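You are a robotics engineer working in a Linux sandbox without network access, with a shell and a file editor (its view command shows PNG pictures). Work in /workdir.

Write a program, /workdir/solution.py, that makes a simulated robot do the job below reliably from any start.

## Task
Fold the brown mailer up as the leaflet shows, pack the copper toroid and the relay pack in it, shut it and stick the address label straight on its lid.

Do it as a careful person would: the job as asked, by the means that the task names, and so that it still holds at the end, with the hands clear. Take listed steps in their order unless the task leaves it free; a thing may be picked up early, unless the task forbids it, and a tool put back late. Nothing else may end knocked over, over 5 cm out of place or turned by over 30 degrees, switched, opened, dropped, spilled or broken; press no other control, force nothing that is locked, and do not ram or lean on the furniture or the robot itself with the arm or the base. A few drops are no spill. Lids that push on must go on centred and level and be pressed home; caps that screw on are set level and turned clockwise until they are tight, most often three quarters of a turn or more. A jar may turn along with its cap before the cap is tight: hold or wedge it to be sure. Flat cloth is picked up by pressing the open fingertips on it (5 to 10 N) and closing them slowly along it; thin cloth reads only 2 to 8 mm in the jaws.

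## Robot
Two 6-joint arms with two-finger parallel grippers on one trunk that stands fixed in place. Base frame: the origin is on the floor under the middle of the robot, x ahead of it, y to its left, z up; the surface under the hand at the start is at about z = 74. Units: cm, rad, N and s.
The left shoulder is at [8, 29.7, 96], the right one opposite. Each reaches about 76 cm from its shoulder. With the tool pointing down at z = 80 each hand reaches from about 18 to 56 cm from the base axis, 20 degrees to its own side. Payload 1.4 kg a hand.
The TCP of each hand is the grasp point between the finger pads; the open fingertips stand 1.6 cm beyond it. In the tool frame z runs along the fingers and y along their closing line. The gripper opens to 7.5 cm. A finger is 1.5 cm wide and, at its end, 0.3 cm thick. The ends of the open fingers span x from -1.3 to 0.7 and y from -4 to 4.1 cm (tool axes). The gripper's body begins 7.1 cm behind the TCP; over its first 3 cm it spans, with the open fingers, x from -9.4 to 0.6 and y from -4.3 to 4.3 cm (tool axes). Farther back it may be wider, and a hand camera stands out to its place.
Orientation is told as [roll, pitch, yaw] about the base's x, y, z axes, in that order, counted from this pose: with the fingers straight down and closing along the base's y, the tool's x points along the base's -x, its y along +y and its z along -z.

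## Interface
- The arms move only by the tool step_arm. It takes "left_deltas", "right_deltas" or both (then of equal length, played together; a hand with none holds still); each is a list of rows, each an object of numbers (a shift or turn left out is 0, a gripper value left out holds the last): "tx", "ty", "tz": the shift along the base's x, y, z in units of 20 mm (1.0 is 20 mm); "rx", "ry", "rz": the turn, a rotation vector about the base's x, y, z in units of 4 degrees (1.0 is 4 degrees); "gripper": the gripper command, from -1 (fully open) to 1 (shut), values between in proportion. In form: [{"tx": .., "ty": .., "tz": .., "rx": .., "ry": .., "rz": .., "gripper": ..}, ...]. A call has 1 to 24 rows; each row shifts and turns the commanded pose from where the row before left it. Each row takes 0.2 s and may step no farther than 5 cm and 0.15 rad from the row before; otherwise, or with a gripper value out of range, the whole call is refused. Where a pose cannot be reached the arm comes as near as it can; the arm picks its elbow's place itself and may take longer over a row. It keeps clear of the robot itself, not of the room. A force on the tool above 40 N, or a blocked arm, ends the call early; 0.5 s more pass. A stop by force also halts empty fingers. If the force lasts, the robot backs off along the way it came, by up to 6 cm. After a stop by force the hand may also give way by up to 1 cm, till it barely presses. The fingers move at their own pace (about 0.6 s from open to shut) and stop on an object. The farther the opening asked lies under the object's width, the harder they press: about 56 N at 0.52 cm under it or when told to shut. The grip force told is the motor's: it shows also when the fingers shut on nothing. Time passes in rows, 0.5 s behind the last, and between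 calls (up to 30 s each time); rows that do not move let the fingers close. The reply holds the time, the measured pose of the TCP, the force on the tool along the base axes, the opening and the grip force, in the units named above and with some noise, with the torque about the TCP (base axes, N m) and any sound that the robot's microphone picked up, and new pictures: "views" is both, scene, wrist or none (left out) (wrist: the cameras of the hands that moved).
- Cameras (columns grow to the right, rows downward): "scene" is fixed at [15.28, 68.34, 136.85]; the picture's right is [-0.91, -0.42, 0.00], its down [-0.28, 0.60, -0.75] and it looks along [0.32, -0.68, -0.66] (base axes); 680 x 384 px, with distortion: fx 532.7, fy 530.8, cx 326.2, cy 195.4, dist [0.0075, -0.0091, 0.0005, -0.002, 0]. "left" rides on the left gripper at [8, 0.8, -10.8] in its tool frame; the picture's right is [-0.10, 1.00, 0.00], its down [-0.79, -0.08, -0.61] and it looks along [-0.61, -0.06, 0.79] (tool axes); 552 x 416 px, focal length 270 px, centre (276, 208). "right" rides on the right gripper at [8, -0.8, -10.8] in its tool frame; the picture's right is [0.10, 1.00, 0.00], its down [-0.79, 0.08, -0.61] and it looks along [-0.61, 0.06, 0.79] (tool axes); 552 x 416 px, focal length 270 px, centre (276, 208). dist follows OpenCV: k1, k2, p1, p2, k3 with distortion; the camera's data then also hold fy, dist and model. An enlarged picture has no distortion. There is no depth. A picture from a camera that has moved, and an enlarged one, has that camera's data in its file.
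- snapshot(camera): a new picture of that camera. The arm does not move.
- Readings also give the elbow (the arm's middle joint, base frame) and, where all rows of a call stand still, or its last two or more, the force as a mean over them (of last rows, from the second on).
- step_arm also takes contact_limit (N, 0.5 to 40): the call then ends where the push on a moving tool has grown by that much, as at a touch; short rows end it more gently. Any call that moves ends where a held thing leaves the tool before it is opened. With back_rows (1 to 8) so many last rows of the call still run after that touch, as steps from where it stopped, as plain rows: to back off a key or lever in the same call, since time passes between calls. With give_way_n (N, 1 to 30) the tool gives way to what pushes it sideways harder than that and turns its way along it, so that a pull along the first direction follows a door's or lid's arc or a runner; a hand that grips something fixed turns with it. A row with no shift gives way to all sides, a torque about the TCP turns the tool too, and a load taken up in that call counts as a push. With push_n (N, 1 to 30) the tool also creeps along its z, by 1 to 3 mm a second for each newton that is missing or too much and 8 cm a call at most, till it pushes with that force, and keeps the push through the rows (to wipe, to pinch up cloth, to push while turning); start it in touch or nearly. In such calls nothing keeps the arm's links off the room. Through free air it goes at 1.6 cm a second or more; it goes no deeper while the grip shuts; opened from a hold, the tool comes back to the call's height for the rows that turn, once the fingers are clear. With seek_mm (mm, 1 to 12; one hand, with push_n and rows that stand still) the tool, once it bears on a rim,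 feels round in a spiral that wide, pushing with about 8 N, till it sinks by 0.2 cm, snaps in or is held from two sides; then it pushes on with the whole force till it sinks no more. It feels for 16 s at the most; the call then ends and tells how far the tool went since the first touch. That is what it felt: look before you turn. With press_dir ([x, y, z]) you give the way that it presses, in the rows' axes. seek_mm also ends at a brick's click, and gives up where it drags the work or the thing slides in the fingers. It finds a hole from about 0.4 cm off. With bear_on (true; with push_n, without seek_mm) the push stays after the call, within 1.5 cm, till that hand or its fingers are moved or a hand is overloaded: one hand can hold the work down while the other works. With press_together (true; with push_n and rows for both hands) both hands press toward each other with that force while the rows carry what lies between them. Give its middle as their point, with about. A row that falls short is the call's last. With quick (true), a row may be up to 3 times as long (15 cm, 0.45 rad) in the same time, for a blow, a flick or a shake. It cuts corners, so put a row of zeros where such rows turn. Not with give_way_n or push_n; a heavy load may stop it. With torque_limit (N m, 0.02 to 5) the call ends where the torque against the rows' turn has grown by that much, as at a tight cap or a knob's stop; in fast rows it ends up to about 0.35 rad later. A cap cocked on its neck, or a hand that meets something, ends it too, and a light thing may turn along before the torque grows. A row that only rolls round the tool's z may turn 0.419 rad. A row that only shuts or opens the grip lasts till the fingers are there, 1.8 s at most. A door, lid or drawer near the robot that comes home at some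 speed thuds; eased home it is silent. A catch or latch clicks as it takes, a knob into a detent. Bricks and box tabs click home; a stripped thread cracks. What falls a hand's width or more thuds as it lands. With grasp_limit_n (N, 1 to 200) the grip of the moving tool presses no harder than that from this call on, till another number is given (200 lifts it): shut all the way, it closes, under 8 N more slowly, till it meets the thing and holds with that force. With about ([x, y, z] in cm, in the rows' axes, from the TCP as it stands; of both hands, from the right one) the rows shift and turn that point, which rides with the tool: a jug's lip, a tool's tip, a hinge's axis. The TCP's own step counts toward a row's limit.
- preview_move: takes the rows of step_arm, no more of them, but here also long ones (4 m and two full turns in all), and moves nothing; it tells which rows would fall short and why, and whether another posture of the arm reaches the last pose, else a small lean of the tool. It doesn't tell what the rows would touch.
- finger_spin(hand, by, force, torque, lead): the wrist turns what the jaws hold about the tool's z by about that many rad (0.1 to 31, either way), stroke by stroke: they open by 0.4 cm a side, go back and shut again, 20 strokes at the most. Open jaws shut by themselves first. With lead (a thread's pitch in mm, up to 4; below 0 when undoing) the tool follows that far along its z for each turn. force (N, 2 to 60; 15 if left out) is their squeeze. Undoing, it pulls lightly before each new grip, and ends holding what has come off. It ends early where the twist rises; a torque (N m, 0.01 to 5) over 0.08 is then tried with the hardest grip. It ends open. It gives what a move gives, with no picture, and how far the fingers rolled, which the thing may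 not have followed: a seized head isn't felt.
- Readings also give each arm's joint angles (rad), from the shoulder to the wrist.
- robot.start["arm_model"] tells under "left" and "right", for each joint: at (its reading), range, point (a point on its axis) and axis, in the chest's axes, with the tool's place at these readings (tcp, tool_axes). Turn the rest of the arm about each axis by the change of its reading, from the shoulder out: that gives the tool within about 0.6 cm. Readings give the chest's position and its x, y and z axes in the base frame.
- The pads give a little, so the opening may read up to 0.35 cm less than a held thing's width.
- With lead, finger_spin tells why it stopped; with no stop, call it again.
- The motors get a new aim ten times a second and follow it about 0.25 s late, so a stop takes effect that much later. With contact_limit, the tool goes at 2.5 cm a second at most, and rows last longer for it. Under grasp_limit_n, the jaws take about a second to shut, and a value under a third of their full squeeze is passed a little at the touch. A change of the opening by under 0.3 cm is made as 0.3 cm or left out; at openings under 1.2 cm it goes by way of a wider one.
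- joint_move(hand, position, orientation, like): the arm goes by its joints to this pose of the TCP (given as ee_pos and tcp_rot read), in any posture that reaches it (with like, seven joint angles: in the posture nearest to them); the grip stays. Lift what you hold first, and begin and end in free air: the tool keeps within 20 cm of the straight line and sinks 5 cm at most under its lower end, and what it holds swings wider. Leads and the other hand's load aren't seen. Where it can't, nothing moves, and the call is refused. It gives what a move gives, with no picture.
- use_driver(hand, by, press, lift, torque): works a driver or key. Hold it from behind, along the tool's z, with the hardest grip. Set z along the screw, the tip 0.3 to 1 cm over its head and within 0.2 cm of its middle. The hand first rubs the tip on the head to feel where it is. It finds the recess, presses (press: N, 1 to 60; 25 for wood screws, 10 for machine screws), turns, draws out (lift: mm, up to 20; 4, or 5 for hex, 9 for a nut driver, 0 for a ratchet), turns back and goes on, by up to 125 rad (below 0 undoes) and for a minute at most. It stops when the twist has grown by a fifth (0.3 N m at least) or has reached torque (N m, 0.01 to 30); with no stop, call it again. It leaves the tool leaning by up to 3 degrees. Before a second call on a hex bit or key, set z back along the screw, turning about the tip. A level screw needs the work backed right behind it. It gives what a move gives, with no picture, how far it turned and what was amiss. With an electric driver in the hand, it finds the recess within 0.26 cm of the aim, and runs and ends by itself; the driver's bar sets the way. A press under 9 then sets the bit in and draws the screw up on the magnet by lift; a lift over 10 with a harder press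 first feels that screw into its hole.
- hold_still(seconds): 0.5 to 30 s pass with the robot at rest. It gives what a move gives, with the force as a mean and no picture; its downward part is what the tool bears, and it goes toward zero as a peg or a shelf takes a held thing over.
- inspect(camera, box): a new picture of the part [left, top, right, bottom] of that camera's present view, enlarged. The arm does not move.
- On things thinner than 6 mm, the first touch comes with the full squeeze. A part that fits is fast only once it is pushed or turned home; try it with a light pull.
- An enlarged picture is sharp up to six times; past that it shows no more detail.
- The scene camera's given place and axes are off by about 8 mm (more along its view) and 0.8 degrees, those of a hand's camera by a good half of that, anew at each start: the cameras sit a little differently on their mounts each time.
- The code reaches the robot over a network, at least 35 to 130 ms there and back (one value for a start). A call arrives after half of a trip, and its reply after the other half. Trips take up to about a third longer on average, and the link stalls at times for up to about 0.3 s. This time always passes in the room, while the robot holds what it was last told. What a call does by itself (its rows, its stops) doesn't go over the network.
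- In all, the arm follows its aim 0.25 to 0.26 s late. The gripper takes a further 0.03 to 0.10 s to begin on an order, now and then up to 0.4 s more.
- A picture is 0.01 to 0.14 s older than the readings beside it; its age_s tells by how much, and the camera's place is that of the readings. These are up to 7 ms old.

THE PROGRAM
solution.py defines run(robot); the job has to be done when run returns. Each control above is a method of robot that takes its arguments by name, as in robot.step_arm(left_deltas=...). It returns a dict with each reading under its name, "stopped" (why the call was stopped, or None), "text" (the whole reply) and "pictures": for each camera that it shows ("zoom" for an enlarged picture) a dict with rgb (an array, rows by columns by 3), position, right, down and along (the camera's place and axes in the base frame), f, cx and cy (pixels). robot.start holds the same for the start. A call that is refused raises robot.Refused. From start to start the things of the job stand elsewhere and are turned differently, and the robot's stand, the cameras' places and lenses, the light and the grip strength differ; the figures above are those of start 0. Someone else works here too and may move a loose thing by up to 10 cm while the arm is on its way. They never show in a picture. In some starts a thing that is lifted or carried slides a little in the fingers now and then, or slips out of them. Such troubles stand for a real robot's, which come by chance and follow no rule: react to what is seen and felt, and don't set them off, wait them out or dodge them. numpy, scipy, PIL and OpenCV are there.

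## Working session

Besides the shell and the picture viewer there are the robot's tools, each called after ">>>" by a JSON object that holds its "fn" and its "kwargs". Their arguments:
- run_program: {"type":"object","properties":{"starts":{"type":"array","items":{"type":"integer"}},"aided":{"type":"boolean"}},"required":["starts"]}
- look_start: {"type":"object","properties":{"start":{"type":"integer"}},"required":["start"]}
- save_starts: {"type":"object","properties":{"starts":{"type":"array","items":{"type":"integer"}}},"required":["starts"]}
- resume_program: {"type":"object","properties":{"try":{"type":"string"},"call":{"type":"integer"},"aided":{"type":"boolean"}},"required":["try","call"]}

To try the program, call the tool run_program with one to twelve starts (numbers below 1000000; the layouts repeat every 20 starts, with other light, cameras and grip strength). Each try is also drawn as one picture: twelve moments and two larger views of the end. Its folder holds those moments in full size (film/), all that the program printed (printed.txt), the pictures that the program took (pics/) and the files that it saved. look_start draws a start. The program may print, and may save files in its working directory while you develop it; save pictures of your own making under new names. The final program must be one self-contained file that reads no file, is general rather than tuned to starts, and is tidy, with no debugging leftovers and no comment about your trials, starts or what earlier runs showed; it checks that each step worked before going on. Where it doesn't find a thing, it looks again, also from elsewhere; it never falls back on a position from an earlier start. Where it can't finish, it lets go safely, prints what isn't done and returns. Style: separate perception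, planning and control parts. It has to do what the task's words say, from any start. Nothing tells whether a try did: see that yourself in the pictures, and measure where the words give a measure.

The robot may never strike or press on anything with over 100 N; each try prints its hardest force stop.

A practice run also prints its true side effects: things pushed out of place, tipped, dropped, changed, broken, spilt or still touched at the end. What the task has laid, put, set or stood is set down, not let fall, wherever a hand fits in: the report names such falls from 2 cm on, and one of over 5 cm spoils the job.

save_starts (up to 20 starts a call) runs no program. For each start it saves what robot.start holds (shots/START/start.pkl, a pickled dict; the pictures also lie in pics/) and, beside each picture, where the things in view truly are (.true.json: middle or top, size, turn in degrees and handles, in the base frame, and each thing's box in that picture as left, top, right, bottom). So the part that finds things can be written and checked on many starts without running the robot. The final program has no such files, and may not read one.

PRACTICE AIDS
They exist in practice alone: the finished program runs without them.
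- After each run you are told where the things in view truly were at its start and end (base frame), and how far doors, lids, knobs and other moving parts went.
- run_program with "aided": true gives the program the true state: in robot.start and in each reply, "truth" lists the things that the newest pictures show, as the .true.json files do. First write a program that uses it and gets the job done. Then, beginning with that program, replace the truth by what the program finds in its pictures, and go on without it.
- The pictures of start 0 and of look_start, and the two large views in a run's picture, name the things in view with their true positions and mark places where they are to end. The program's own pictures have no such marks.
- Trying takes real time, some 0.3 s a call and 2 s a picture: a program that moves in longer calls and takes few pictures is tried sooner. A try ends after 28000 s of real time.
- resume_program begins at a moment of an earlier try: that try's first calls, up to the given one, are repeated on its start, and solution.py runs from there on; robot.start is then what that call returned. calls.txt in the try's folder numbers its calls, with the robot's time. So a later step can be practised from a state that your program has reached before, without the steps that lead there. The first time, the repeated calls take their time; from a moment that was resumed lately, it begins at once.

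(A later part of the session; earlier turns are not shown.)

```bash
cd /workdir; cat src/55_things.py src/60_job.py
```

```text
# ---------------------------------------------------------------- control: the items and the label


class Handling:
    """Moves the items, and brings the label from its feeder to the lid."""

    ITEM_GRIP = 20  # N

    def __init__(self, bench):
        self.bench, self.rig, self.watcher = bench, bench.rig, bench.watcher
        self.belief, self.room, self.arms = bench.belief, bench.room, bench.arms

    def reach_item(self, item, planner):
        """Brings a hand over an item, wherever it is by then; returns the plan for its transfer."""
        for _ in range(4):
            planned = self.watcher.places[item]
            plan = planner(planned)
            if plan is None:
                raise Trouble(f"no room to move the {item.name}")
            self.rig.travel({plan.hand: OPEN}, **{plan.hand: plan.approach, OTHER[plan.hand]: rest_pose(OTHER[plan.hand])})
            self.rig.settle(plan.hand, within=0.25, tries=2)
            if not self.watcher.sight_item(item, plan.hand):
                self.watcher.search_item(item)
                continue
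            frame = min((self.watcher.places[item] @ level(0, 0, turn, 0) for turn in (0, math.pi)), key=lambda f: gap(f, planned)[1])
            if gap(frame, planned)[0] < 1.5 and gap(frame, planned)[1] < rad(12):
                plan.aim(frame)
                if self.room.body_leeway(plan.hand, self.room.commanded(plan.hand, [Step(plan.taking, OPEN)])).min() > 0.4:
                    return plan
        raise Trouble(f"the {item.name} did not stay where it was seen")

    def holds(self, plan):
        return self.arms[plan.hand].opening > min(plan.width, 4.2) - 1.2

    def transfer(self, item, planner, into_box):
        """Picks an item up and sets it down as a planner tells."""
        plan = self.reach_item(item, planner)
        hand = plan.hand
        self.rig.go(speed=1.6, **{hand: plan.taking @ pose(-2.8 * Z)})
        self.rig.settle(hand, within=0.25, tries=2)
        self.rig.go(speed=0.8, **{hand: raised(plan.taking, 0.1)})
        if (self.arms[hand].tool - plan.taking)[2, 3] > 1.1:
            raise Trouble(f"a finger came down on the {item.name}")
        self.rig.settle(hand, within=0.15, tries=3)
        self.rig.grip(hand, 0, self.ITEM_GRIP)
        plan.taken(self.arms[hand].tool)
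        self.bench.note("taken", hand)
        try:
            if abs(self.arms[hand].opening - plan.width) > 0.8:
                raise Trouble(f"the fingers missed the {item.name}")
            self.carry(plan, [raised(plan.taking, 1)] + plan.way)
            if into_box:
                self.aim_at_box(plan)
            self.carry(plan, [plan.above(plan.height)] * 2)
            self.rig.settle(hand, within=0.15, tries=2)
            self.carry(plan, [plan.above(z) for z in np.r_[np.arange(plan.height - 1.2, 1.5, -1.2), 1.2, 0.9]])
            self.rig.settle(hand, within=0.2, tries=2)
            self.carry(plan, [plan.above(z) for z in (0.5, 0.2, -0.1)])
        except Trouble:
            self.put_down(plan)
            self.watcher.forget_item(item)
            raise
        self.bench.note("set down", hand)
        self.let_item_go(plan, plan.above(0))
        self.watcher.note_item(item, plan.result)

    def aim_at_box(self, plan):
        """From over the mailer, corrects where the item is to go; takes it back the way it came if the mailer is gone."""
        box = self.belief.box
        try:
            self.watcher.look(plan.hand)
        except Trouble:
            self.carry(plan, plan.way[::-1])
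            raise
        plan.target = self.belief.box @ inv(box) @ plan.target

    def carry(self, plan, tools):
        self.rig.play({plan.hand: [Step(tool) for tool in tools]})
        if not self.holds(plan):
            raise Trouble(f"the {plan.item.name} slipped from the fingers")

    def put_down(self, plan):
        """Ends a transfer early: lowers what the hand still holds until it rests, and lets go."""
        tool = self.arms[plan.hand].goal
        if self.holds(plan):
            lowest = raised(tool, plan.taking[2, 3] - tool[2, 3])
            with contextlib.suppress(Trouble):
                self.rig.play({plan.hand: self.rig.line(tool, lowest, 1)}, contact_limit=12)
        self.let_item_go(plan, self.arms[plan.hand].goal)

    def let_item_go(self, plan, tool):
        self.rig.grip(plan.hand, min(plan.width + plan.PLAY, OPEN))
        self.rig.play({plan.hand: [Step(tool @ pose(-Z * back)) for back in np.r_[0.4, np.arange(1, plan.height + 2, 1.5)]]})

    def peel(self, plan):
        """Takes the label off its feeder."""
        hand = plan.hand
        self.rig.travel({hand: plan.opening}, **{hand: self.watcher.label @ plan.viewing})
        self.rig.settle(hand, within=0.2, tries=2)
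        self.belief.hand_moved(hand)
        label = self.watcher.sight_label(hand, self.watcher.label, "range")
        if label is None or gap(label, self.watcher.label)[0] > 4:
            raise Trouble("the label is not where it was")
        self.rig.go(speed=1.2, **{hand: label @ plan.approach})
        self.rig.settle(hand, within=0.15, tries=3)
        try:
            self.rig.go(speed=0.6, **{hand: label @ plan.astride})
            self.rig.settle(hand, within=0.22, tries=2)
            self.bench.play(label, **{hand: [Step(plan.closing(plan.pitch / 2), max(1.5, plan.opening / 2))] * 3 + [Step(plan.grip, 0)] * 5})
            self.bench.note("pinched", hand, label=label)
            if not any(self.twists_off(plan, label, twist) for twist in plan.twists):
                raise Trouble("the label did not come off its backing")
        except Trouble:
            self.bench.play(label, **{hand: [Step(plan.astride @ pose(-back * Z), plan.opening) for back in (0, 0, 0, 0.5, 1, 2, 3.5, 5)]})
            raise
        self.bench.play(label, **{hand: [Step(tool) for tool in plan.lifting]})

    def twists_off(self, plan, label, twist):
        """Twists the pinched label; returns whether it can then be lifted."""
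        hand, lifted = plan.hand, raised(plan.grip, plan.TEST_LIFT)
        self.bench.play(label, **{hand: [Step(plan.twisted(twist * share)) for share in (0, 0.25, 0.5, 0.7, 0.85, 1, 1)]})
        self.bench.note("twisted", hand, label=label)
        self.bench.play(label, **{hand: [Step(blend(plan.twisted(twist), lifted, share)) for share in (0.25, 0.5, 0.75, 1)]})
        self.bench.note("tested", hand, label=label)
        return self.bench.tip(hand, label)[2] > apply(lifted, FINGERTIP)[2] - 0.45

    def hover(self, plan):
        """Holds the label over the lid and turns it straight; returns whether the other hand's camera shows it there."""
        hand, holder = plan.hand, OTHER[plan.hand]
        self.rig.travel({hand: 0}, **{hand: self.belief.box @ LABEL_PLACE @ raised(plan.hovering, 4), holder: self.watcher.over_lid(holder)})
        self.watcher.look(holder)
        for _ in range(3):
            self.rig.go(speed=1, **{hand: self.belief.box @ LABEL_PLACE @ plan.hovering})
            self.rig.settle(hand, within=0.2, tries=2)
            held = self.arms[hand].tool @ inv(plan.flat)
            seen = self.watcher.sight_label(holder, held, "pitch", least=0.35)
            if seen is None:
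                return False
            turn = yaw_of(inv(held) @ seen)
            self.bench.note("hovering", hand, turn=deg(turn))
            plan.held_as(turn_about(apply(plan.flat, FINGERTIP), -turn * Z) @ plan.flat)
            if abs(turn) < rad(1.5):
                break
        return True

    def lay(self, plan):
        """Lays the label that a hand holds on the lid, and draws that hand out while the other presses it on."""
        hand, holder, frame = plan.hand, OTHER[plan.hand], self.belief.box @ LABEL_PLACE
        self.rig.go(speed=0.5, **{hand: frame @ raised(plan.hovering, -0.4)})
        self.rig.settle(hand)
        self.bench.play(frame, **{hand: [Step(raised(plan.lowering[0], z)) for z in (0.7, 0.35)] + [Step(tool) for tool in plan.lowering]})
        self.bench.note("laid", hand)
        for _ in range(3):
            with contextlib.suppress(Trouble):
                plan.fits(self.room, self.belief.box, self.belief.angles, 0)
                self.rig.travel({holder: 0}, **{holder: self.belief.box @ plan.hold.approach})
                self.rig.settle(holder, within=0.2, tries=2)
                self.bench.take_down(holder, plan.hold)
                break
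        self.bench.play(frame, **{hand: [Step(plan.lowering[-1], 0.5)] + [Step(plan.leaving[0], 1.0)] * 3 + [Step(tool, 1.0) for tool in plan.leaving]})
        self.bench.note("left", hand)
        self.bench.release(holder)
        self.belief.nudged(0.4, 2)

    def smooth(self, label):
        """Presses the label on at its corners and sides."""
        box = self.belief.box
        for hand, side in SIDES.items():
            spots = [apply(inv(box) @ label, vec(side * u, v, 0))[:2] for u, v in ((0.9, -1.9), (3.2, -1.9), (3.2, 1.8), (0.9, 0.6))]
            for index, (_, hold) in enumerate(filter(None, [lid_press(self.room, box, spot, 9, [hand]) for spot in spots])):
                self.rig.travel({hand: 0}, **{hand: box @ hold.approach, **({} if index else {OTHER[hand]: rest_pose(OTHER[hand])})})
                self.bench.play(box, **{hand: hold.taking() + hold.leaving()})
# ---------------------------------------------------------------- the job


class Job:
    """Decides from the state of things what is to be done next."""

    MOST_TRIES = 6

    def __init__(self, robot):
        self.rig = Rig(robot)
        self.belief, self.room = self.rig.belief, self.rig.room
        self.watcher = Watcher(self.rig)
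        self.bench = Bench(self.rig, self.watcher)
        self.handling = Handling(self.bench)
        self.tries, self.done, self.parked, self.layout = collections.Counter(), set(), set(), None
        self.moving = []  # the hinges that the present task may move
        self.misses, self.front_was = 0, -90.0  # tries that have not raised the front wall, and its angle before the last
        self.unchecked = False  # whether an item has been handled since the last look into the mailer
        self.laying = None  # the plan for laying the label, once it has been taken

    def angle(self, name):
        return deg(self.belief.angles[name])

    @property
    def handy(self):
        """Whether the front wall can be gripped."""
        return self.angle("front") > 55 and self.angle("lid") < 66

    def short(self, name, wanted, enough):
        """Whether a panel needs more folding; after some tries a smaller angle will do."""
        return self.angle(name) < (wanted if self.tries[name] < 3 else enough)

    def next_task(self):
        """The next task's name, what does it, and the hinges that it may move; None when all is done."""
        open_sides = [side for side in ("right", "left") if side + " outer" not in self.watcher.locked]
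        if "calibration" not in self.done:
            return "calibration", self.calibrate, []
        if "clearing" not in self.done:
            return "clearing", self.clear_the_way, []
        if len(open_sides) == 2 and self.angle("back") < 9 and self.angle("front") < (70 if self.tries["folding over"] < 3 else 55):
            return "front", self.fold_front, ["front"]
        if len(open_sides) == 2 and ("back" not in self.done or self.angle("back") < 50):
            return "back", self.fold_back, ["back", "lid"]
        for side, end in [(side, "back") for side in open_sides] + [(side, "front") for side in open_sides[::-1]]:
            name = f"{side} {end} ear"
            if self.short(name, 82, 77):
                return name, functools.partial(self.fold_ear, side, end), [end, name]
        if open_sides and self.angle("back") < (81 if self.tries["uprighting"] < 2 else 0):
            return "uprighting", self.upright_back, ["back"]
        if open_sides:
            return "rolling", functools.partial(self.roll, open_sides), ["back"]
        if self.unchecked:
            return "contents", self.check_contents, []
        for item in ITEMS:
            if item.name not in self.done:
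                return item.name, functools.partial(self.pack, item), []
        if self.angle("lid") < 40:
            for side in ("right", "left"):
                if self.short(side + " wing", 82, 79):
                    return side + " wing", functools.partial(self.fold_wing, side), ["lid", side + " wing"]
            if self.short("tuck", 50, 42):
                return "tuck", self.fold_tuck, ["lid", "tuck", *WINGS]
        if self.angle("lid") < 66:
            return "lid", self.shut, ["lid", "tuck"]
        if self.short("lid", 86, 78):
            return "lid", self.press_lid, ["lid"]
        if "label" not in self.done:
            return "label", self.stick_label, ["lid"]
        if "smoothing" not in self.done:
            return "smoothing", self.smooth_label, ["lid"]
        return None

    def work(self):
        """Carries out one task after the other, and looks after each what it has achieved."""
        while (task := self.next_task()) is not None:
            name, action, self.moving = task
            self.tries[name] += 1
            if self.tries[name] > self.MOST_TRIES + {"front": 20, "back": 4}.get(name, 0):
                raise Trouble(f"{name}: it did not work out in several tries")
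            try:
                action()
                self.bench.release(*HANDS)
                self.room.caution = 0.0
            except Trouble as trouble:
                print(f"{name}: {trouble}")
                self.bench.back_off()
            self.review(self.moving)

    def review(self, hinges):
        """Measures the mailer anew; tries again if that fails."""
        for _ in range(2):
            try:
                return self.watcher.observe(hinges)
            except Trouble as trouble:
                print(f"looking: {trouble}")
                self.bench.back_off()
        return self.watcher.observe(hinges)

    def prepare(self, planner):
        """A planner's plan for the mailer where it lies; first moves it if there is none, or if it lies awkwardly."""
        goal, home, reached = None, self.layout.home, []
        near = lambda a, b: gap(a, b)[0] < 0.9 and gap(a, b)[1] < rad(3)
        suits = lambda frame: not any(near(frame, other) for other in reached) and planner(frame) is not None
        for moves in range(10):
            box = self.belief.box
            plan, cost = planner(box), awkwardness(box, home)
            if plan is not None and (cost < 4 or moves > 4 or not self.handy):
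                return plan
            if goal is not None and near(box, goal):
                reached.append(goal)
            if goal is None or not suits(goal):
                goal = best_frame(self.room, home, self.belief.angles, suits)
            if plan is not None and (goal is None or cost < awkwardness(goal, home) + 4):
                return planner(box)
            if goal is None:
                break
            self.move(goal)
        raise Trouble("there is no room for the hands")

    def stroke(self, ways):
        """The first of some ways to work on a panel that there is room for, once the mailer lies well."""
        return self.prepare(lambda frame: fitting(self.room, frame, ways(self.belief.angles), self.belief.angles))

    def move(self, goal):
        angles = self.belief.angles
        path = plan_slide(self.room, self.belief.box, goal, angles)
        carry = Carry(self.room, path, angles) if self.handy else None
        if carry is not None and len(carry.path) > 1:
            self.bench.carry(carry)
        else:
            self.bench.slide(Slide(self.room, path, angles))
        self.review(["front"] if self.angle("front") > 5 else [])

    def calibrate(self):
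        self.watcher.calibrate()
        self.done.add("calibration")

    def clear_the_way(self):
        """Chooses where the mailer is to be folded, and moves an item that is in the way or hard to reach from there."""
        for item in set(ITEMS) - set(self.watcher.places):
            self.watcher.search_item(item)
        self.layout = self.layout or Layout(self.room, self.belief.box)
        for item, place in self.watcher.places.items():
            if item.name not in self.parked and not self.layout.suits(self.room, item, place) and self.park(item):
                self.tries["clearing"] = 0
                return self.parked.add(item.name)
        self.done.add("clearing")

    def park(self, item):
        """Moves an item to a better spot; tells whether there was a way."""
        card = standing_card(self.belief.box, [self.belief.angles])
        planner = functools.partial(plan_parking, self.room, item, layout=self.layout, card=card)
        if planner(self.watcher.places[item]) is None:
            return False
        self.handling.transfer(item, planner, False)
        return True

    def fold_front(self):
        self.misses += self.angle("front") < self.front_was + 4
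        self.front_was = self.angle("front")
        hands = HANDS if (self.belief.box[1, 3] > -2) == (self.misses // 3 % 2 == 0) else HANDS[::-1]
        fold, *pinch = self.stroke(functools.partial(front_wall_raisings, hands)).chosen
        if pinch:
            return self.bench.pinch(*pinch, self.misses)
        self.tries["folding over"] += 1
        self.bench.fold_over(fold)

    def fold_back(self):
        if self.belief.angles["back"] < TIPPING:
            self.bench.tilt_base(self.stroke(base_tilts))
        elif self.angle("back") < 58:
            self.bench.push(self.stroke(functools.partial(back_wall_pushes, end=132)))
        else:
            self.bench.push(self.stroke(wall_creases), 20)
            self.done.add("back")

    def fold_ear(self, side, end):
        if end == "back":
            self.bench.push(self.stroke(functools.partial(back_ear_pushes, side)), 2)
        else:
            self.bench.swing(self.stroke(functools.partial(front_ear_swings, side)), 2)

    def upright_back(self):
        self.bench.push(self.stroke(back_wall_uprightings), 10)

    def roll(self, sides):
        plan = self.stroke(functools.partial(rolls, sides))
        self.moving += family(plan.hand + " outer")
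        self.bench.roll(plan)

    def pack(self, item):
        planner = lambda place, box: plan_packing(self.room, item, place, box, self.belief.angles)
        if item not in self.watcher.places:
            self.watcher.search_item(item)
        place = self.watcher.places[item]
        if planner(place, self.belief.box) is None and not self.layout.can_pack(self.room, item, place) and self.park(item):
            return
        self.prepare(lambda box: planner(self.watcher.places[item], box))
        self.unchecked = True
        self.handling.transfer(item, lambda place: planner(place, self.belief.box), True)
        self.watcher.forget_item(item)

    def check_contents(self):
        inside = self.watcher.contents()
        for item in inside:
            self.watcher.forget_item(item)
        self.done = self.done - {item.name for item in ITEMS} | {item.name for item in inside}
        self.unchecked, self.tries["contents"] = False, 0

    def fold_wing(self, side):
        self.bench.swing(self.stroke(functools.partial(wing_swings, side)), 25)

    def fold_tuck(self):
        self.bench.swing(self.stroke(tuck_swings), 25)

    def shut(self):
        plan, hinges = self.stroke(shuttings), self.moving
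        self.moving = hinges + ["back", *WINGS]
        self.bench.shut(plan)
        self.moving = hinges

    def press_lid(self):
        self.bench.press_lid(*self.prepare(lambda box: lid_press(self.room, box, (0, -2), 13)))

    def stick_label(self):
        if self.laying is None:
            self.watcher.find_label_again()
            takers = list(itertools.islice((peel for peel in peels() if peel.can_take(self.room, self.watcher.label)), 4))
            takers = takers[(self.tries["label"] - 1) // 2:] or takers
            peel = self.prepare(lambda box: next((peel for peel in takers if fitting(self.room, box, layings(peel), self.belief.angles)), None))
            self.handling.peel(peel)
            self.laying = fitting(self.room, self.belief.box, layings(peel), self.belief.angles)
        if not self.handling.hover(self.laying):
            self.laying = None
            raise Trouble("the fingers did not get the label")
        self.done.add("label")
        self.handling.lay(self.laying)

    def smooth_label(self):
        label = self.watcher.label_on_lid()
        if label is None:
            self.done.remove("label")
            raise Trouble("the label is not on the lid")
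        self.handling.smooth(label)
        self.done.add("smoothing")


def run(robot):
    job = Job(robot)
    try:
        job.watcher.find_mounts()
        job.watcher.survey()
        job.work()
        print("The mailer is folded, packed, shut and labelled.")
    except Trouble as trouble:
        print(f"Not done: {trouble}")
        job.bench.back_off()
    with contextlib.suppress(Trouble):
        job.rig.travel(**{hand: rest_pose(hand) for hand in HANDS})
```

```bash
cd /workdir; cat src/37_places.py src/38_things.py
```

```text
# ---------------------------------------------------------------- planning: where the mailer should lie

BEST_PLACE = level(37.5, 0, rad(-92))


def fitting(room, frame, ways, angles):
    """The first of these ways to work on the mailer for which there is room when it lies in this frame, or None."""
    return next((way for way in ways if way.fits(room, frame, angles)), None)


def mailer_room(room, frames, angles):
    """For each frame, how far the mailer stays from the things around it, from the robot, and from toppling off the table."""
    shape = mailer_points(angles)
    shape = shape[np.unique(np.rint(shape / 2.2), axis=0, return_index=True)[1]]
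    shape = np.vstack([shape[::3], Model(np.eye(4), angles).points[::3]])
    gaps = []
    for part in np.array_split(np.asarray(frames), len(frames) // 1000 + 1):
        points = shape @ np.swapaxes(part[:, :3, :3], 1, 2) + part[:, None, :3, 3]
        limits = [thing.distance(points) for thing in room.things.values()] + [points[..., 0] - 10.5]
        limits.append(np.where(shape[:, 2] > 1.2, room.BEAM.distance(points), np.inf))
        gaps.append(np.minimum(np.min(limits, (0, 2)), part[:, 0, 3] + 3.5 * part[:, 0, 1] - room.things["table"].edge - 5))
    return np.concatenate(gaps)


def awkwardness(frame, wanted):
    shift = np.abs(frame[:2, 3] - wanted[:2, 3])
    return shift @ [1, 0.12] + 0.3 * deg(abs(wrap(yaw_of(frame) - yaw_of(wanted))))


def best_frame(room, wanted, angles, suits):
    """The frame nearest to the wanted one in which the mailer has room and which suits the next job, also if it is
    missed a little; or None."""
    frames = sorted((level(wanted[0, 3] + x, y, yaw_of(wanted) + rad(turn)) for x in np.arange(-9, 7.6, 1.5)
                     for y in wanted[1, 3] + np.arange(-21, 22, 3) for turn in (0, -4, 4, -9, 9, -16, 16, -25, 25, -35, 35)),
                    key=lambda frame: awkwardness(frame, wanted))
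    front = 11.5 if angles["front"] < rad(55) else 6
    frames = [frame for frame, spare in zip(frames, mailer_room(room, frames, angles))
              if spare > 0.7 and min(apply(frame, vec(u, -front, 0))[0] for u in (-4, 4)) > room.things["table"].edge]
    fallback = None
    for frame in filter(suits, frames[:200]):
        if all(suits(frame @ level(0, 0.6 * way, rad(2 * way), 0)) for way in (-1, 1)):
            return frame
        fallback = frame if fallback is None else fallback
    return fallback


def frames_between(start, goal):
    count = max(1, math.ceil(max(np.array(gap(start, goal)) / [1.2, rad(4)])))
    return [blend(start, goal, share) for share in np.linspace(0, 1, count + 1)]


def plan_slide(room, start, goal, angles):
    """Frames, closely spaced, through which the mailer can slide from one to another."""
    direct = frames_between(start, goal)
    spare = mailer_room(room, direct, angles)
    if spare.min() > min(spare[0], spare[-1], 1.5) - 0.25:
        return direct
    axes = np.arange(16, 54, 1.5), np.arange(-26, 27, 2.0), rad(np.arange(0, 360, 10))
    states = np.stack(np.meshgrid(*axes, indexing="ij"), -1)
    index = np.arange(states.size // 3).reshape(states.shape[:3])
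    frames = np.array([level(*state) for state in states.reshape(-1, 3)])
    toll = 1 + 12 * np.maximum(0, 2 - mailer_room(room, frames, angles)) ** 2
    toll[np.r_[index[[0, -1]].ravel(), index[:, [0, -1]].ravel()]] = 1e6
    links = [(index.ravel(), np.roll(index, step, (0, 1, 2)).ravel(), np.linalg.norm(np.multiply(step, [1.5, 2, 2.6])))
             for step in itertools.product((-1, 0, 1), repeat=3) if any(step)]
    first, second, costs = (np.concatenate(parts) for parts in zip(*[(a, b, length * (toll[a] + toll[b])) for a, b, length in links]))
    nearest = lambda frame: np.argmin(np.linalg.norm(frames[:, :2] - frame[:2], axis=(1, 2)) + 1e-5 * toll
                                      + 20 * np.linalg.norm(frames[:, :2, 0] - frame[:2, 0], axis=1))
    before = dijkstra(csr_matrix((costs, (first, second))), indices=nearest(goal), return_predecessors=True)[1]
    nodes = [nearest(start)]
    while before[nodes[-1]] >= 0:
        nodes.append(before[nodes[-1]])
    corners = [start] + list(frames[nodes[1:-1]]) + [goal]
    spare, path, here = mailer_room(room, corners, angles), [start], 0
    while here < len(corners) - 1:
        there = next((k for k in range(len(corners) - 1, here + 1, -1)
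                      if mailer_room(room, frames_between(corners[here], corners[k]), angles).min()
                      > min(spare[here:k + 1].min(), 1.5) - 0.25), here + 1)
        path, here = path + frames_between(corners[here], corners[there])[1:], there
    return path


class Slide:
    """Slides the mailer along as much of a path as both hands can, with their shut fingertips pressed on the card:
    on flat panels, on the shut lid, or else against the two side walls."""

    PRESS, DRAG = 7.0, 0.27  # N; and the share of that which it takes to move the card
    SPOTS = [(side * u, v) for side in (-1, 1) for u, v in
             ((17.8, 0), (11.6, 0), (6.5, -2.5), (6.5, 2.5), (6, -7.4), (6, 7.4), (5.5, 12.4), (5.5, 16.6), (3.5, 21.3))]
    # Degrees by which a wrist leans toward its own side and toward the robot, and by which its camera is turned to that side.
    LEANS = [(*lean, turn) for lean in ((6, 0), (14, 6), (10, -12), (24, 8), (10, 20), (22, 22), (34, 12)) for turn in (45, 0, 90)]
    WALL_LEANS = [(side, back, turn) for side, turn in ((36, 0), (44, 0), (53, 90)) for back in (6, -12, 24, 38)]

    def __init__(self, room, path, angles):
        path, card, self.leans = path[:20], standing_card(path[0], [angles]), self.LEANS
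        if angles["lid"] > rad(80):
            spots, normals, card = [(u, 0, HEIGHT + CARD) for u in (-6.3, 6.3)], [Z, Z], None
        elif min(angles[side + " inner"] for side in SIDES) > rad(60):
            spots, normals, self.leans = [(s * HALF_LENGTH, -1.2, 3) for s in (-1, 1)], [-X, X], self.WALL_LEANS
        else:
            spots = [(*spot, CARD) for spot in self.SPOTS if lies_flat(spot, angles)]
            normals = [Z] * len(spots)
        spots, normals = np.array(spots), np.stack([np.array(normals) @ frame[:3, :3].T for frame in path], 1)
        tracks = np.stack([apply(frame, spots) for frame in path], 1)
        merit = lambda a, b, count: count + 0.08 * min(np.linalg.norm(spots[a.spot] - spots[b.spot]), 24) - 0.06 * (a.lean + b.lean)
        pairs = [(a, b) for a, b in itertools.product(*[self.ways(room, hand, tracks, normals[:, 0], card) for hand in HANDS])
                 if np.linalg.norm(spots[a.spot] - spots[b.spot]) > 10]
        best, bound = (-np.inf, None, 0), lambda pair: merit(*pair, min(way.count for way in pair))
        for a, b in sorted(pairs, key=bound, reverse=True)[:150]:
            if bound((a, b)) <= best[0]:
                break
            count = min(a.count, b.count)
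            count = np.sum(np.minimum.accumulate(clearance(a.centres[:count], b.centres[:count], a.radii)) > ARM_GAP + 1.5)
            if count > 1 and merit(a, b, count) > best[0]:
                best = (merit(a, b, count), (a, b), count)
        if best[1] is None:
            raise Trouble("no room to slide the mailer")
        self.path = path[:best[2]]
        self.tools = {hand: way.tools[:best[2]] for hand, way in zip(HANDS, best[1])}
        self.normals = {hand: normals[way.spot, :best[2]] for hand, way in zip(HANDS, best[1])}

    def force(self, hand, index, way):
        """A hand's force at a moment of the path, when it is to go a way."""
        normal = self.normals[hand][index]
        return self.PRESS * (self.DRAG * normal[2] * way / max(np.linalg.norm(way), 0.5) - normal)

    def ways(self, room, hand, tracks, normals, card):
        """For each spot's track, the poses of a hand that follow it farthest."""
        shifts = lambda points: np.pad(points[..., None], [(0, 0)] * (points.ndim - 1) + [(0, 1), (3, 0)])
        tools = np.array([Press(leaning_axes(-SIDES[hand] * Y, -X, *lean), np.zeros(3)).tool for lean in self.leans])
        tools = tools[None, :, None] + shifts(tracks[:, None])
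        postures = room.postures(hand, tools)
        spare = np.minimum(room.leeway(hand, postures), room.body_leeway(hand, postures) - 1.5 - room.caution)
        spare = np.minimum(spare, tracks[:, None, :, 0] - room.things["table"].edge - 1)
        spare[..., 0] = np.minimum(spare[..., 0], room.leeway(hand, room.postures(hand, tools[:, :, 0] + shifts(3 * normals[:, None])), card))
        if self.leans is self.WALL_LEANS:
            spare[..., 0] = np.minimum(spare[..., 0], room.leeway(hand, room.postures(hand, tools[:, :, 0]), card[card[:, 2] > TABLE_Z + HEIGHT]) + 0.6)
        spare[..., 1:][np.abs(np.diff(postures.q, axis=2)).max(-1) > 1] = 0
        counts = np.sum(np.minimum.accumulate(spare, 2) > 1.2, 2)
        slants = np.array([math.hypot(*lean[:2]) for lean in self.leans])
        return [types.SimpleNamespace(spot=spot, count=counts[spot, k], lean=slants[k], tools=tools[spot, k],
                                      centres=postures.centres[spot, k], radii=postures.radii)
                for spot in range(len(tracks)) for k in np.argsort(0.06 * slants - counts[spot], kind="stable")[:8] if counts[spot, k] > 1]


class Carry:
    """Slides the mailer along as much of a path as a hand can that grips its front wall."""

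    def __init__(self, room, path, angles):
        card, self.path = standing_card(path[0], [angles], ("front",)), []
        for grip, hand in [(grip, hand) for hand in HANDS for grip in front_grips(hand, angles) + [FrontGrip(hand, angles, 2.4, 17), FrontGrip(hand, angles, 3.4, 3, 3.2, 3.6)]]:
            taking = [Step(grip.approach, grip.width), Step(grip.first, grip.width), Step(grip.first, 0, grip.force)]
            if not room.allows(hand, [step.within(path[0]) for step in taking], card):
                continue
            postures = room.postures(hand, np.array(path)[:, None] @ np.array([grip.approach, grip.tool]), grip.width)
            count = np.sum(np.minimum.accumulate(room.leeway(hand, postures).min(1)) > 0.8 + room.caution)
            if count > len(self.path):
                self.hand, self.grip, self.path = hand, grip, path[:count]


def vantage(room, hand, target, bearings, elevations, distances, card):
    """The first pose with room for the hand from which its camera sees a point clear of the fingers; failing that, the roomiest."""
    lens = vec(8, 0, -10.8)
    tools = [placed(aimed(side * math.cos(rad(up + 16)) + Z * math.sin(rad(up + 16)), side),
                    target + distance * (side * math.cos(rad(up)) + Z * math.sin(rad(up))), lens)
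             for side in map(heading, bearings) for distance in distances for up in elevations]
    spare = room.leeway(hand, room.postures(hand, tools, OPEN), card)
    return tools[np.argmax(np.minimum(spare, 1.5))]


def vantages(room, box, angles):
    """Poses from which both hands see the whole mailer."""
    points = apply(box, mailer_points(angles))
    middle = (points.min(0) + points.max(0)) / 2 * [1, 1, 0] + Z * (TABLE_Z + 4)
    for turn in (0, 15, 30):
        tools = {hand: vantage(room, hand, middle, -side * rad(np.array([125, 110, 140, 95, 75]) - turn), (42, 36, 48), (38, 34), points)
                 for hand, side in SIDES.items()}
        left, right = (room.postures(hand, tools[hand]) for hand in HANDS)
        if clearance(left.centres, right.centres, left.radii) > ARM_GAP + 2:
            return tools
    return {hand: rest_pose(hand, 100) for hand in HANDS}


def survey_poses(shift):
    """Poses of both hands that between them show the whole table."""
    for x, y, z, turn, lean in ((25, 27, 101, -20, 0), (25, 27, 101, 22, 0), (38, 24, 99, -5, 28)):
        yield {hand: pose((x + shift, -side * (y - shift), z - shift / 2), rot(Z * rad(-side * turn)) @ rot(-Y * rad(lean)) @ TOOL_DOWN) for hand, side in SIDES.items()}


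def calibration_poses(room, hand, middle):
    """Varied poses from which a hand sees the flat blank."""
    side = SIDES[hand]
    tools = [pose(middle + [x, side * y, z], rot(Z * rad(side * turn)) @ rot(Y * rad(pitch)) @ rot(X * rad(side * roll)) @ TOOL_DOWN)
             for x, y, z, turn, pitch, roll in ((5, -10, 14, 0, 0, 0), (3, -4, 10, 50, -25, 0), (0, 0, 10, -20, -25, 20),
                                                (0, -4, 9, 30, 0, -25), (3, -9, 8, 80, -10, 0), (3, 0, 8, 0, -20, 0))]
    return [tool for tool, spare in zip(tools, room.leeway(hand, room.postures(hand, tools, OPEN))) if spare > 1]
# ---------------------------------------------------------------- planning: moving the items and the label

FINGERTIP = vec(0, 0, TIP)


def glide(room, hand, start, end):
    """Tool poses up to the last of two, with the fingertips on a straight line and the wrist turning within its range."""
    (first, last), tips = room.postures(hand, [start, end]).q, [apply(tool, FINGERTIP) for tool in (start, end)]
    count = math.ceil(max(np.linalg.norm(tips[1] - tips[0]) / 1.8, np.abs(last - first).max() / 0.08, 1))
    return [placed(room.kinematics[hand].chain(first + share * (last - first))[0][:3, :3], tips[0] + share * (tips[1] - tips[0]),
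                   FINGERTIP) for share in np.arange(1, count) / count] + [end]


class Transfer:
    """Takes an item by its sides and sets it down elsewhere. In its frames x points to the camera's side."""

    LOW, HIGH = 2.6, 7.8  # heights at which it passes over the other item, and over the mailer's walls
    PLAY = 0.6  # by which the fingers open to let go

    def __init__(self, hand, item, frame, turn, lean):
        self.hand, self.item, self.turn = hand, item, level(0, 0, rad(turn), 0)
        self.width = 2 * item.half[int(turn % 180 == 0)]
        axes = aimed(Z + X * math.tan(rad(lean)), X)
        centred = placed(axes, np.zeros(3), (-0.15, 0, TIP - 0.6))
        self.grip = raised(centred, 0.2 - apply(centred, tip_corner(axes, -Z))[2])
        self.aim(frame)

    def aim(self, frame):
        self.taking = frame @ self.turn @ self.grip
        self.approach = self.taking @ pose(-7.5 * Z)

    def taken(self, tool):
        """Allows for where along the item the fingers have really shut."""
        along = self.grip[:3, :3] @ inv(self.taking)[:3, :3] @ (tool - self.taking)[:3, 3] * X
        self.grip = pose(along) @ self.grip

    def can_take(self, room, card):
        return room.allows(self.hand, [Step(tool, OPEN) for tool in (self.approach, blend(self.approach, self.taking, 0.5), self.taking)], card)

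    def above(self, height):
        return self.target @ pose(height * Z) @ self.grip

    def can_bring(self, room, card, target, stations=()):
        """Whether it can be set down in a frame, by way of some stations, at the last of which it is raised; plans the way."""
        self.target, self.height = target, self.HIGH if stations else self.LOW
        stroke = [Step(self.above(0) @ pose(-Z * back), self.width + self.PLAY) for back in (0, self.height + 1)]
        if not room.allows(self.hand, stroke, card):
            return False
        over = [pose(station - target[:3, 3]) @ self.above(0) for station in stations]
        corners = [raised(tool, self.LOW) for tool in [self.taking] + over] + [raised(tool, self.height) for tool in over[-1:]]
        corners.append(self.above(self.height))
        self.way = corners[:1] + [tool for a, b in zip(corners, corners[1:]) for tool in glide(room, self.hand, a, b)]
        hull = np.vstack([apply(tool @ inv(self.turn @ self.grip), self.item.hull) for tool in self.way])
        if min(thing.distance(hull).min() for thing in room.things.values()) < 0.4:
            return False
        centres, radii = (postures := room.postures(self.hand, self.way, self.width)).centres, postures.radii
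        if len(card) and min(cKDTree(card).query(hull)[0].min() + 0.7, (cKDTree(card).query(centres)[0] - radii).min()) < 1.6:
            return False
        return room.allows(self.hand, [Step(tool, self.width) for tool in self.way + [self.above(self.height / 2)]], card)

    @property
    def result(self):
        """The item's pose afterwards."""
        frame = self.target @ inv(self.turn)
        return level(*frame[:2, 3], 0 if self.item.round else yaw_of(frame))


def takings(room, item, frame, card, leans, turns=()):
    """The ways to take an item that there is room for, the preferred ones first."""
    for hand in HANDS:
        toward = room.kinematics[hand].points[0] - frame[:3, 3]
        facing = lambda turn: abs(wrap(yaw_of(frame) + rad(turn) - math.atan2(toward[1], toward[0])))
        for group in ([range(0, 360, 30)] if item.round else [(0, 180), turns]):
            for lean in leans:
                ways = (Transfer(hand, item, frame, turn, lean) for turn in sorted(group, key=facing)[:5])
                yield from (way for way in ways if way.can_take(room, card))


PACKED_AT = {RELAY: -2.8, TOROID: 3.8}


def plan_packing(room, item, frame, box, angles):
    """A transfer of an item into the open mailer, or None. The hand leans away from the lid; lid and walls may give a little."""
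    card = standing_card(box, [{**angles, "front": rad(83), "back": rad(85), "lid": min(angles["lid"], 0) - rad(3)}])
    room, lean = room.without(item.name), rad(12)
    for way in takings(room, item, frame, card, (14, 24, 33)):
        side = SIDES[way.hand]
        target = box @ pose((PACKED_AT[item], 1.0, CARD + way.width / 2 * math.sin(lean)), rot(X * lean) @ rot(Z * math.pi * (side < 0)))
        for stations in ([(17.5, -1.5)], [(23, 2), (17.5, -1.5)]):
            if way.can_bring(room, card, target, [apply(box, vec(u * side, v, CARD)) for u, v in stations]):
                return way
    return None


def parking_spots(room, near, kept_clear):
    """Free spots on the left of the table that lie apart from some points, the better ones first."""
    spots = np.array([(x, y, TABLE_Z) for x in np.arange(max(room.things["table"].edge + 6, 26), 53, 3) for y in np.arange(24, 47, 2.75)])
    spots = spots[np.min([thing.distance(spots) for thing in room.things.values()], 0) > 6.5]
    apart = cKDTree(kept_clear).query(spots)[0]
    cost = -3 * np.minimum(apart, 12) + 0.1 * np.linalg.norm(spots - near, axis=1) + 0.3 * np.linalg.norm(spots[:, :2] - [36, 36], axis=1)
    return spots[np.argsort(cost)]


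def plan_parking(room, item, frame, layout, card):
    """A transfer of an item to a spot that is out of the way and from which it can be packed, or None."""
    room = room.without(item.name)
    spots = parking_spots(room, frame[:3, 3], layout.covered)[:12]
    for way in itertools.islice(takings(room, item, frame, card, (8, 20, 32, 42, 52), (90, 270)), 12):
        for spot in spots:
            for bearing in (180, 150, 210, 120, 240) if way.width < 5 else (110, 250, 90, 270):
                if way.can_bring(room, card, level(*spot[:2], rad(bearing))) and layout.can_surely_pack(room, item, way.result):
                    return way
    return None


class Layout:
    """The best frame for folding the flat blank, and the points that it covers there and on its way."""

    def __init__(self, room, box):
        room, flat = room.without(RELAY.name, TOROID.name), dict.fromkeys(HINGES, 0.0)
        walled = {**flat, **{name: rad(88) for name in HINGES if name in ("front", "back") or name.endswith("ear")}}
        self.rolled = {**walled, **{name: rad(90) for side in SIDES for name in family(side + " outer")}}
        rolling = lambda frame, side: fitting(room, frame, roll_pushes(side, walled), walled)
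        homes = (best_frame(room, BEST_PLACE, walled, lambda frame: test(rolling(frame, side) for side in SIDES)) for test in (all, any))
        self.home = next((home for home in homes if home is not None), BEST_PLACE)
        first = best_frame(room, self.home, flat, lambda frame: fitting(room, frame, front_wall_raisings(HANDS, flat), flat))
        path = plan_slide(room, box, self.home if first is None else first, flat)
        self.worked, passed = (np.vstack([apply(frame, BLANK[::3]) for frame in frames]) for frames in ([self.home, path[-1]], path))
        self.covered, self.verdicts = np.vstack([self.worked, passed]), {}

    def can_pack(self, room, item, place):
        return plan_packing(room, item, place, self.home, self.rolled) is not None

    def can_surely_pack(self, room, item, place):
        """Whether an item can be packed from a place, also if it comes to lie a little off."""
        key = item.name, *np.round(place[:2].ravel(), 1)
        if key not in self.verdicts:
            misses = [pose(vec(0, 0.8 * way, 0)) @ place @ level(0, 0, rad(turn), 0) for way, turn in ((0, 0), (1, 6), (1, -6), (-1, 0))]
            self.verdicts[key] = all(self.can_pack(room, item, missed) for missed in misses)
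        return self.verdicts[key]

    def suits(self, room, item, place):
        """Whether an item lies clear of the work and can be packed from there."""
        apart = lambda points: np.linalg.norm(points - place[:3, 3], axis=1).min()
        return apart(self.worked) > 8 and apart(self.covered) > 5.5 and self.can_pack(room, item, place)


LABEL_PLACE = pose((1.2, 0.15, HEIGHT + CARD))  # on the shut lid
FLAP = 1.73  # the width of the label's free strip


def flap_bent(angle):
    return turn_about((FLAP - LABEL_HALF[1]) * Y, -angle * X)


class Peel:
    """Pinches the label in the middle of its free edge and twists it off its backing. Poses are in the label's frame."""

    hand, TEST_LIFT = "right", 1.3

    def __init__(self, camera, slant, pitch):
        self.pitch, self.twists = rad(pitch), []
        bite = np.interp(pitch, [35, 65], [0.95, 1.3])
        self.flat = placed(rot(Z * rad(slant)) @ aimed(-Y, camera * X), (bite - LABEL_HALF[1]) * Y, FINGERTIP)
        self.grip, self.opening = self.closing(0), 2 * FLAP * math.sin(self.pitch) + 1.2
        self.astride = self.closing(self.pitch * 0.9)
        self.approach = self.astride @ pose(-3.2 * Z)
        self.viewing = raised(self.astride @ pose(-6.3 * Z), 1.2)
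        self.lifting = [pose((0, -back, up)) @ self.grip for back, up in ((0.2, 2.5), (0.6, 4), (1, 5.5), (1.5, 7))]

    def closing(self, angle):
        """The pose in which the lower finger has the strip's edge, while the strip has still to rise by an angle."""
        return flap_bent(self.pitch) @ pose(FLAP * (1 - math.cos(angle)) * Y) @ self.flat

    def twisted(self, degrees):
        return turn_about(apply(self.grip, FINGERTIP), Y * rad(degrees)) @ self.grip

    def can_take(self, room, label):
        """Whether the hand has room at the feeder; chooses the twists that it has room for."""
        allows = lambda tools, width: room.allows(self.hand, [Step(label @ tool, width) for tool in tools], None)
        if not allows([self.viewing, self.approach, self.astride], self.opening) or not allows([self.grip, self.lifting[-1]], 0):
            return False
        self.twists = [twist for twist in (17, -17, 23, -23, 28, -28) if allows([self.twisted(twist)], 0)]
        return any(abs(twist) > 20 for twist in self.twists)


def peels():
    """The ways to take the label, the preferred ones first."""
    kinds = sorted(itertools.product((25, 35, 45, 55, 65), (0, 22, -22)), key=lambda kind: kind[0] + 0.6 * abs(kind[1]))
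    return (Peel(camera, slant, pitch) for pitch, slant in kinds for camera in (1, -1))


class Laying:
    """Sets the far edge of the held label on the lid and lowers the rest; the other hand presses it on while the
    fingers let go. Poses are in the frame of the label's place."""

    def __init__(self, peel, pitch):
        self.hand, self.pitch, self.hold = peel.hand, pitch, None
        self.held_as(peel.flat)

    def held_as(self, flat):
        """Plans for this pose of the tool on the flat label."""
        self.flat = flat
        self.lowering = [turn_about(LABEL_HALF[1] * Y, -slope * X) @ flap_bent(self.pitch - slope) @ flat for slope in np.linspace(self.pitch, 0, 7)]
        self.hovering, last = raised(self.lowering[0], 1.4), self.lowering[-1]
        self.leaving = [pose((0, -back, 0.35 + 0.3 * back)) @ last for back in np.arange(0, 3.4, 0.3)] + [pose((0, -3.8, 3.5)) @ last]

    def fits(self, room, box, angles, play=rad(6)):
        """Whether both hands have room at the lid, also if the label has turned in the fingers; chooses the pose of the
        one that presses the label on."""
        stroke = [Step(LABEL_PLACE @ level(0, 0, turn, 0) @ tool, 1.0)
                  for tool in (raised(self.hovering, 4), self.lowering[-1], self.leaving[-1]) for turn in (-play, play)]
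        if not room.allows(self.hand, [step.within(box) for step in stroke], None):
            return False
        holder = OTHER[self.hand]
        spot = apply(LABEL_PLACE, vec(2.3 * SIDES[holder], 1.2, 0))[:2]
        hold = choose_hold(room, holder, box, lid_presses(holder, box, spot, 13), stroke, [angles])
        self.hold = hold or self.hold
        return hold is not None


def layings(peel):
    return (Laying(peel, max(rad(22), peel.pitch - rad(22)) + rad(more)) for more in (0, 7, 14))
```

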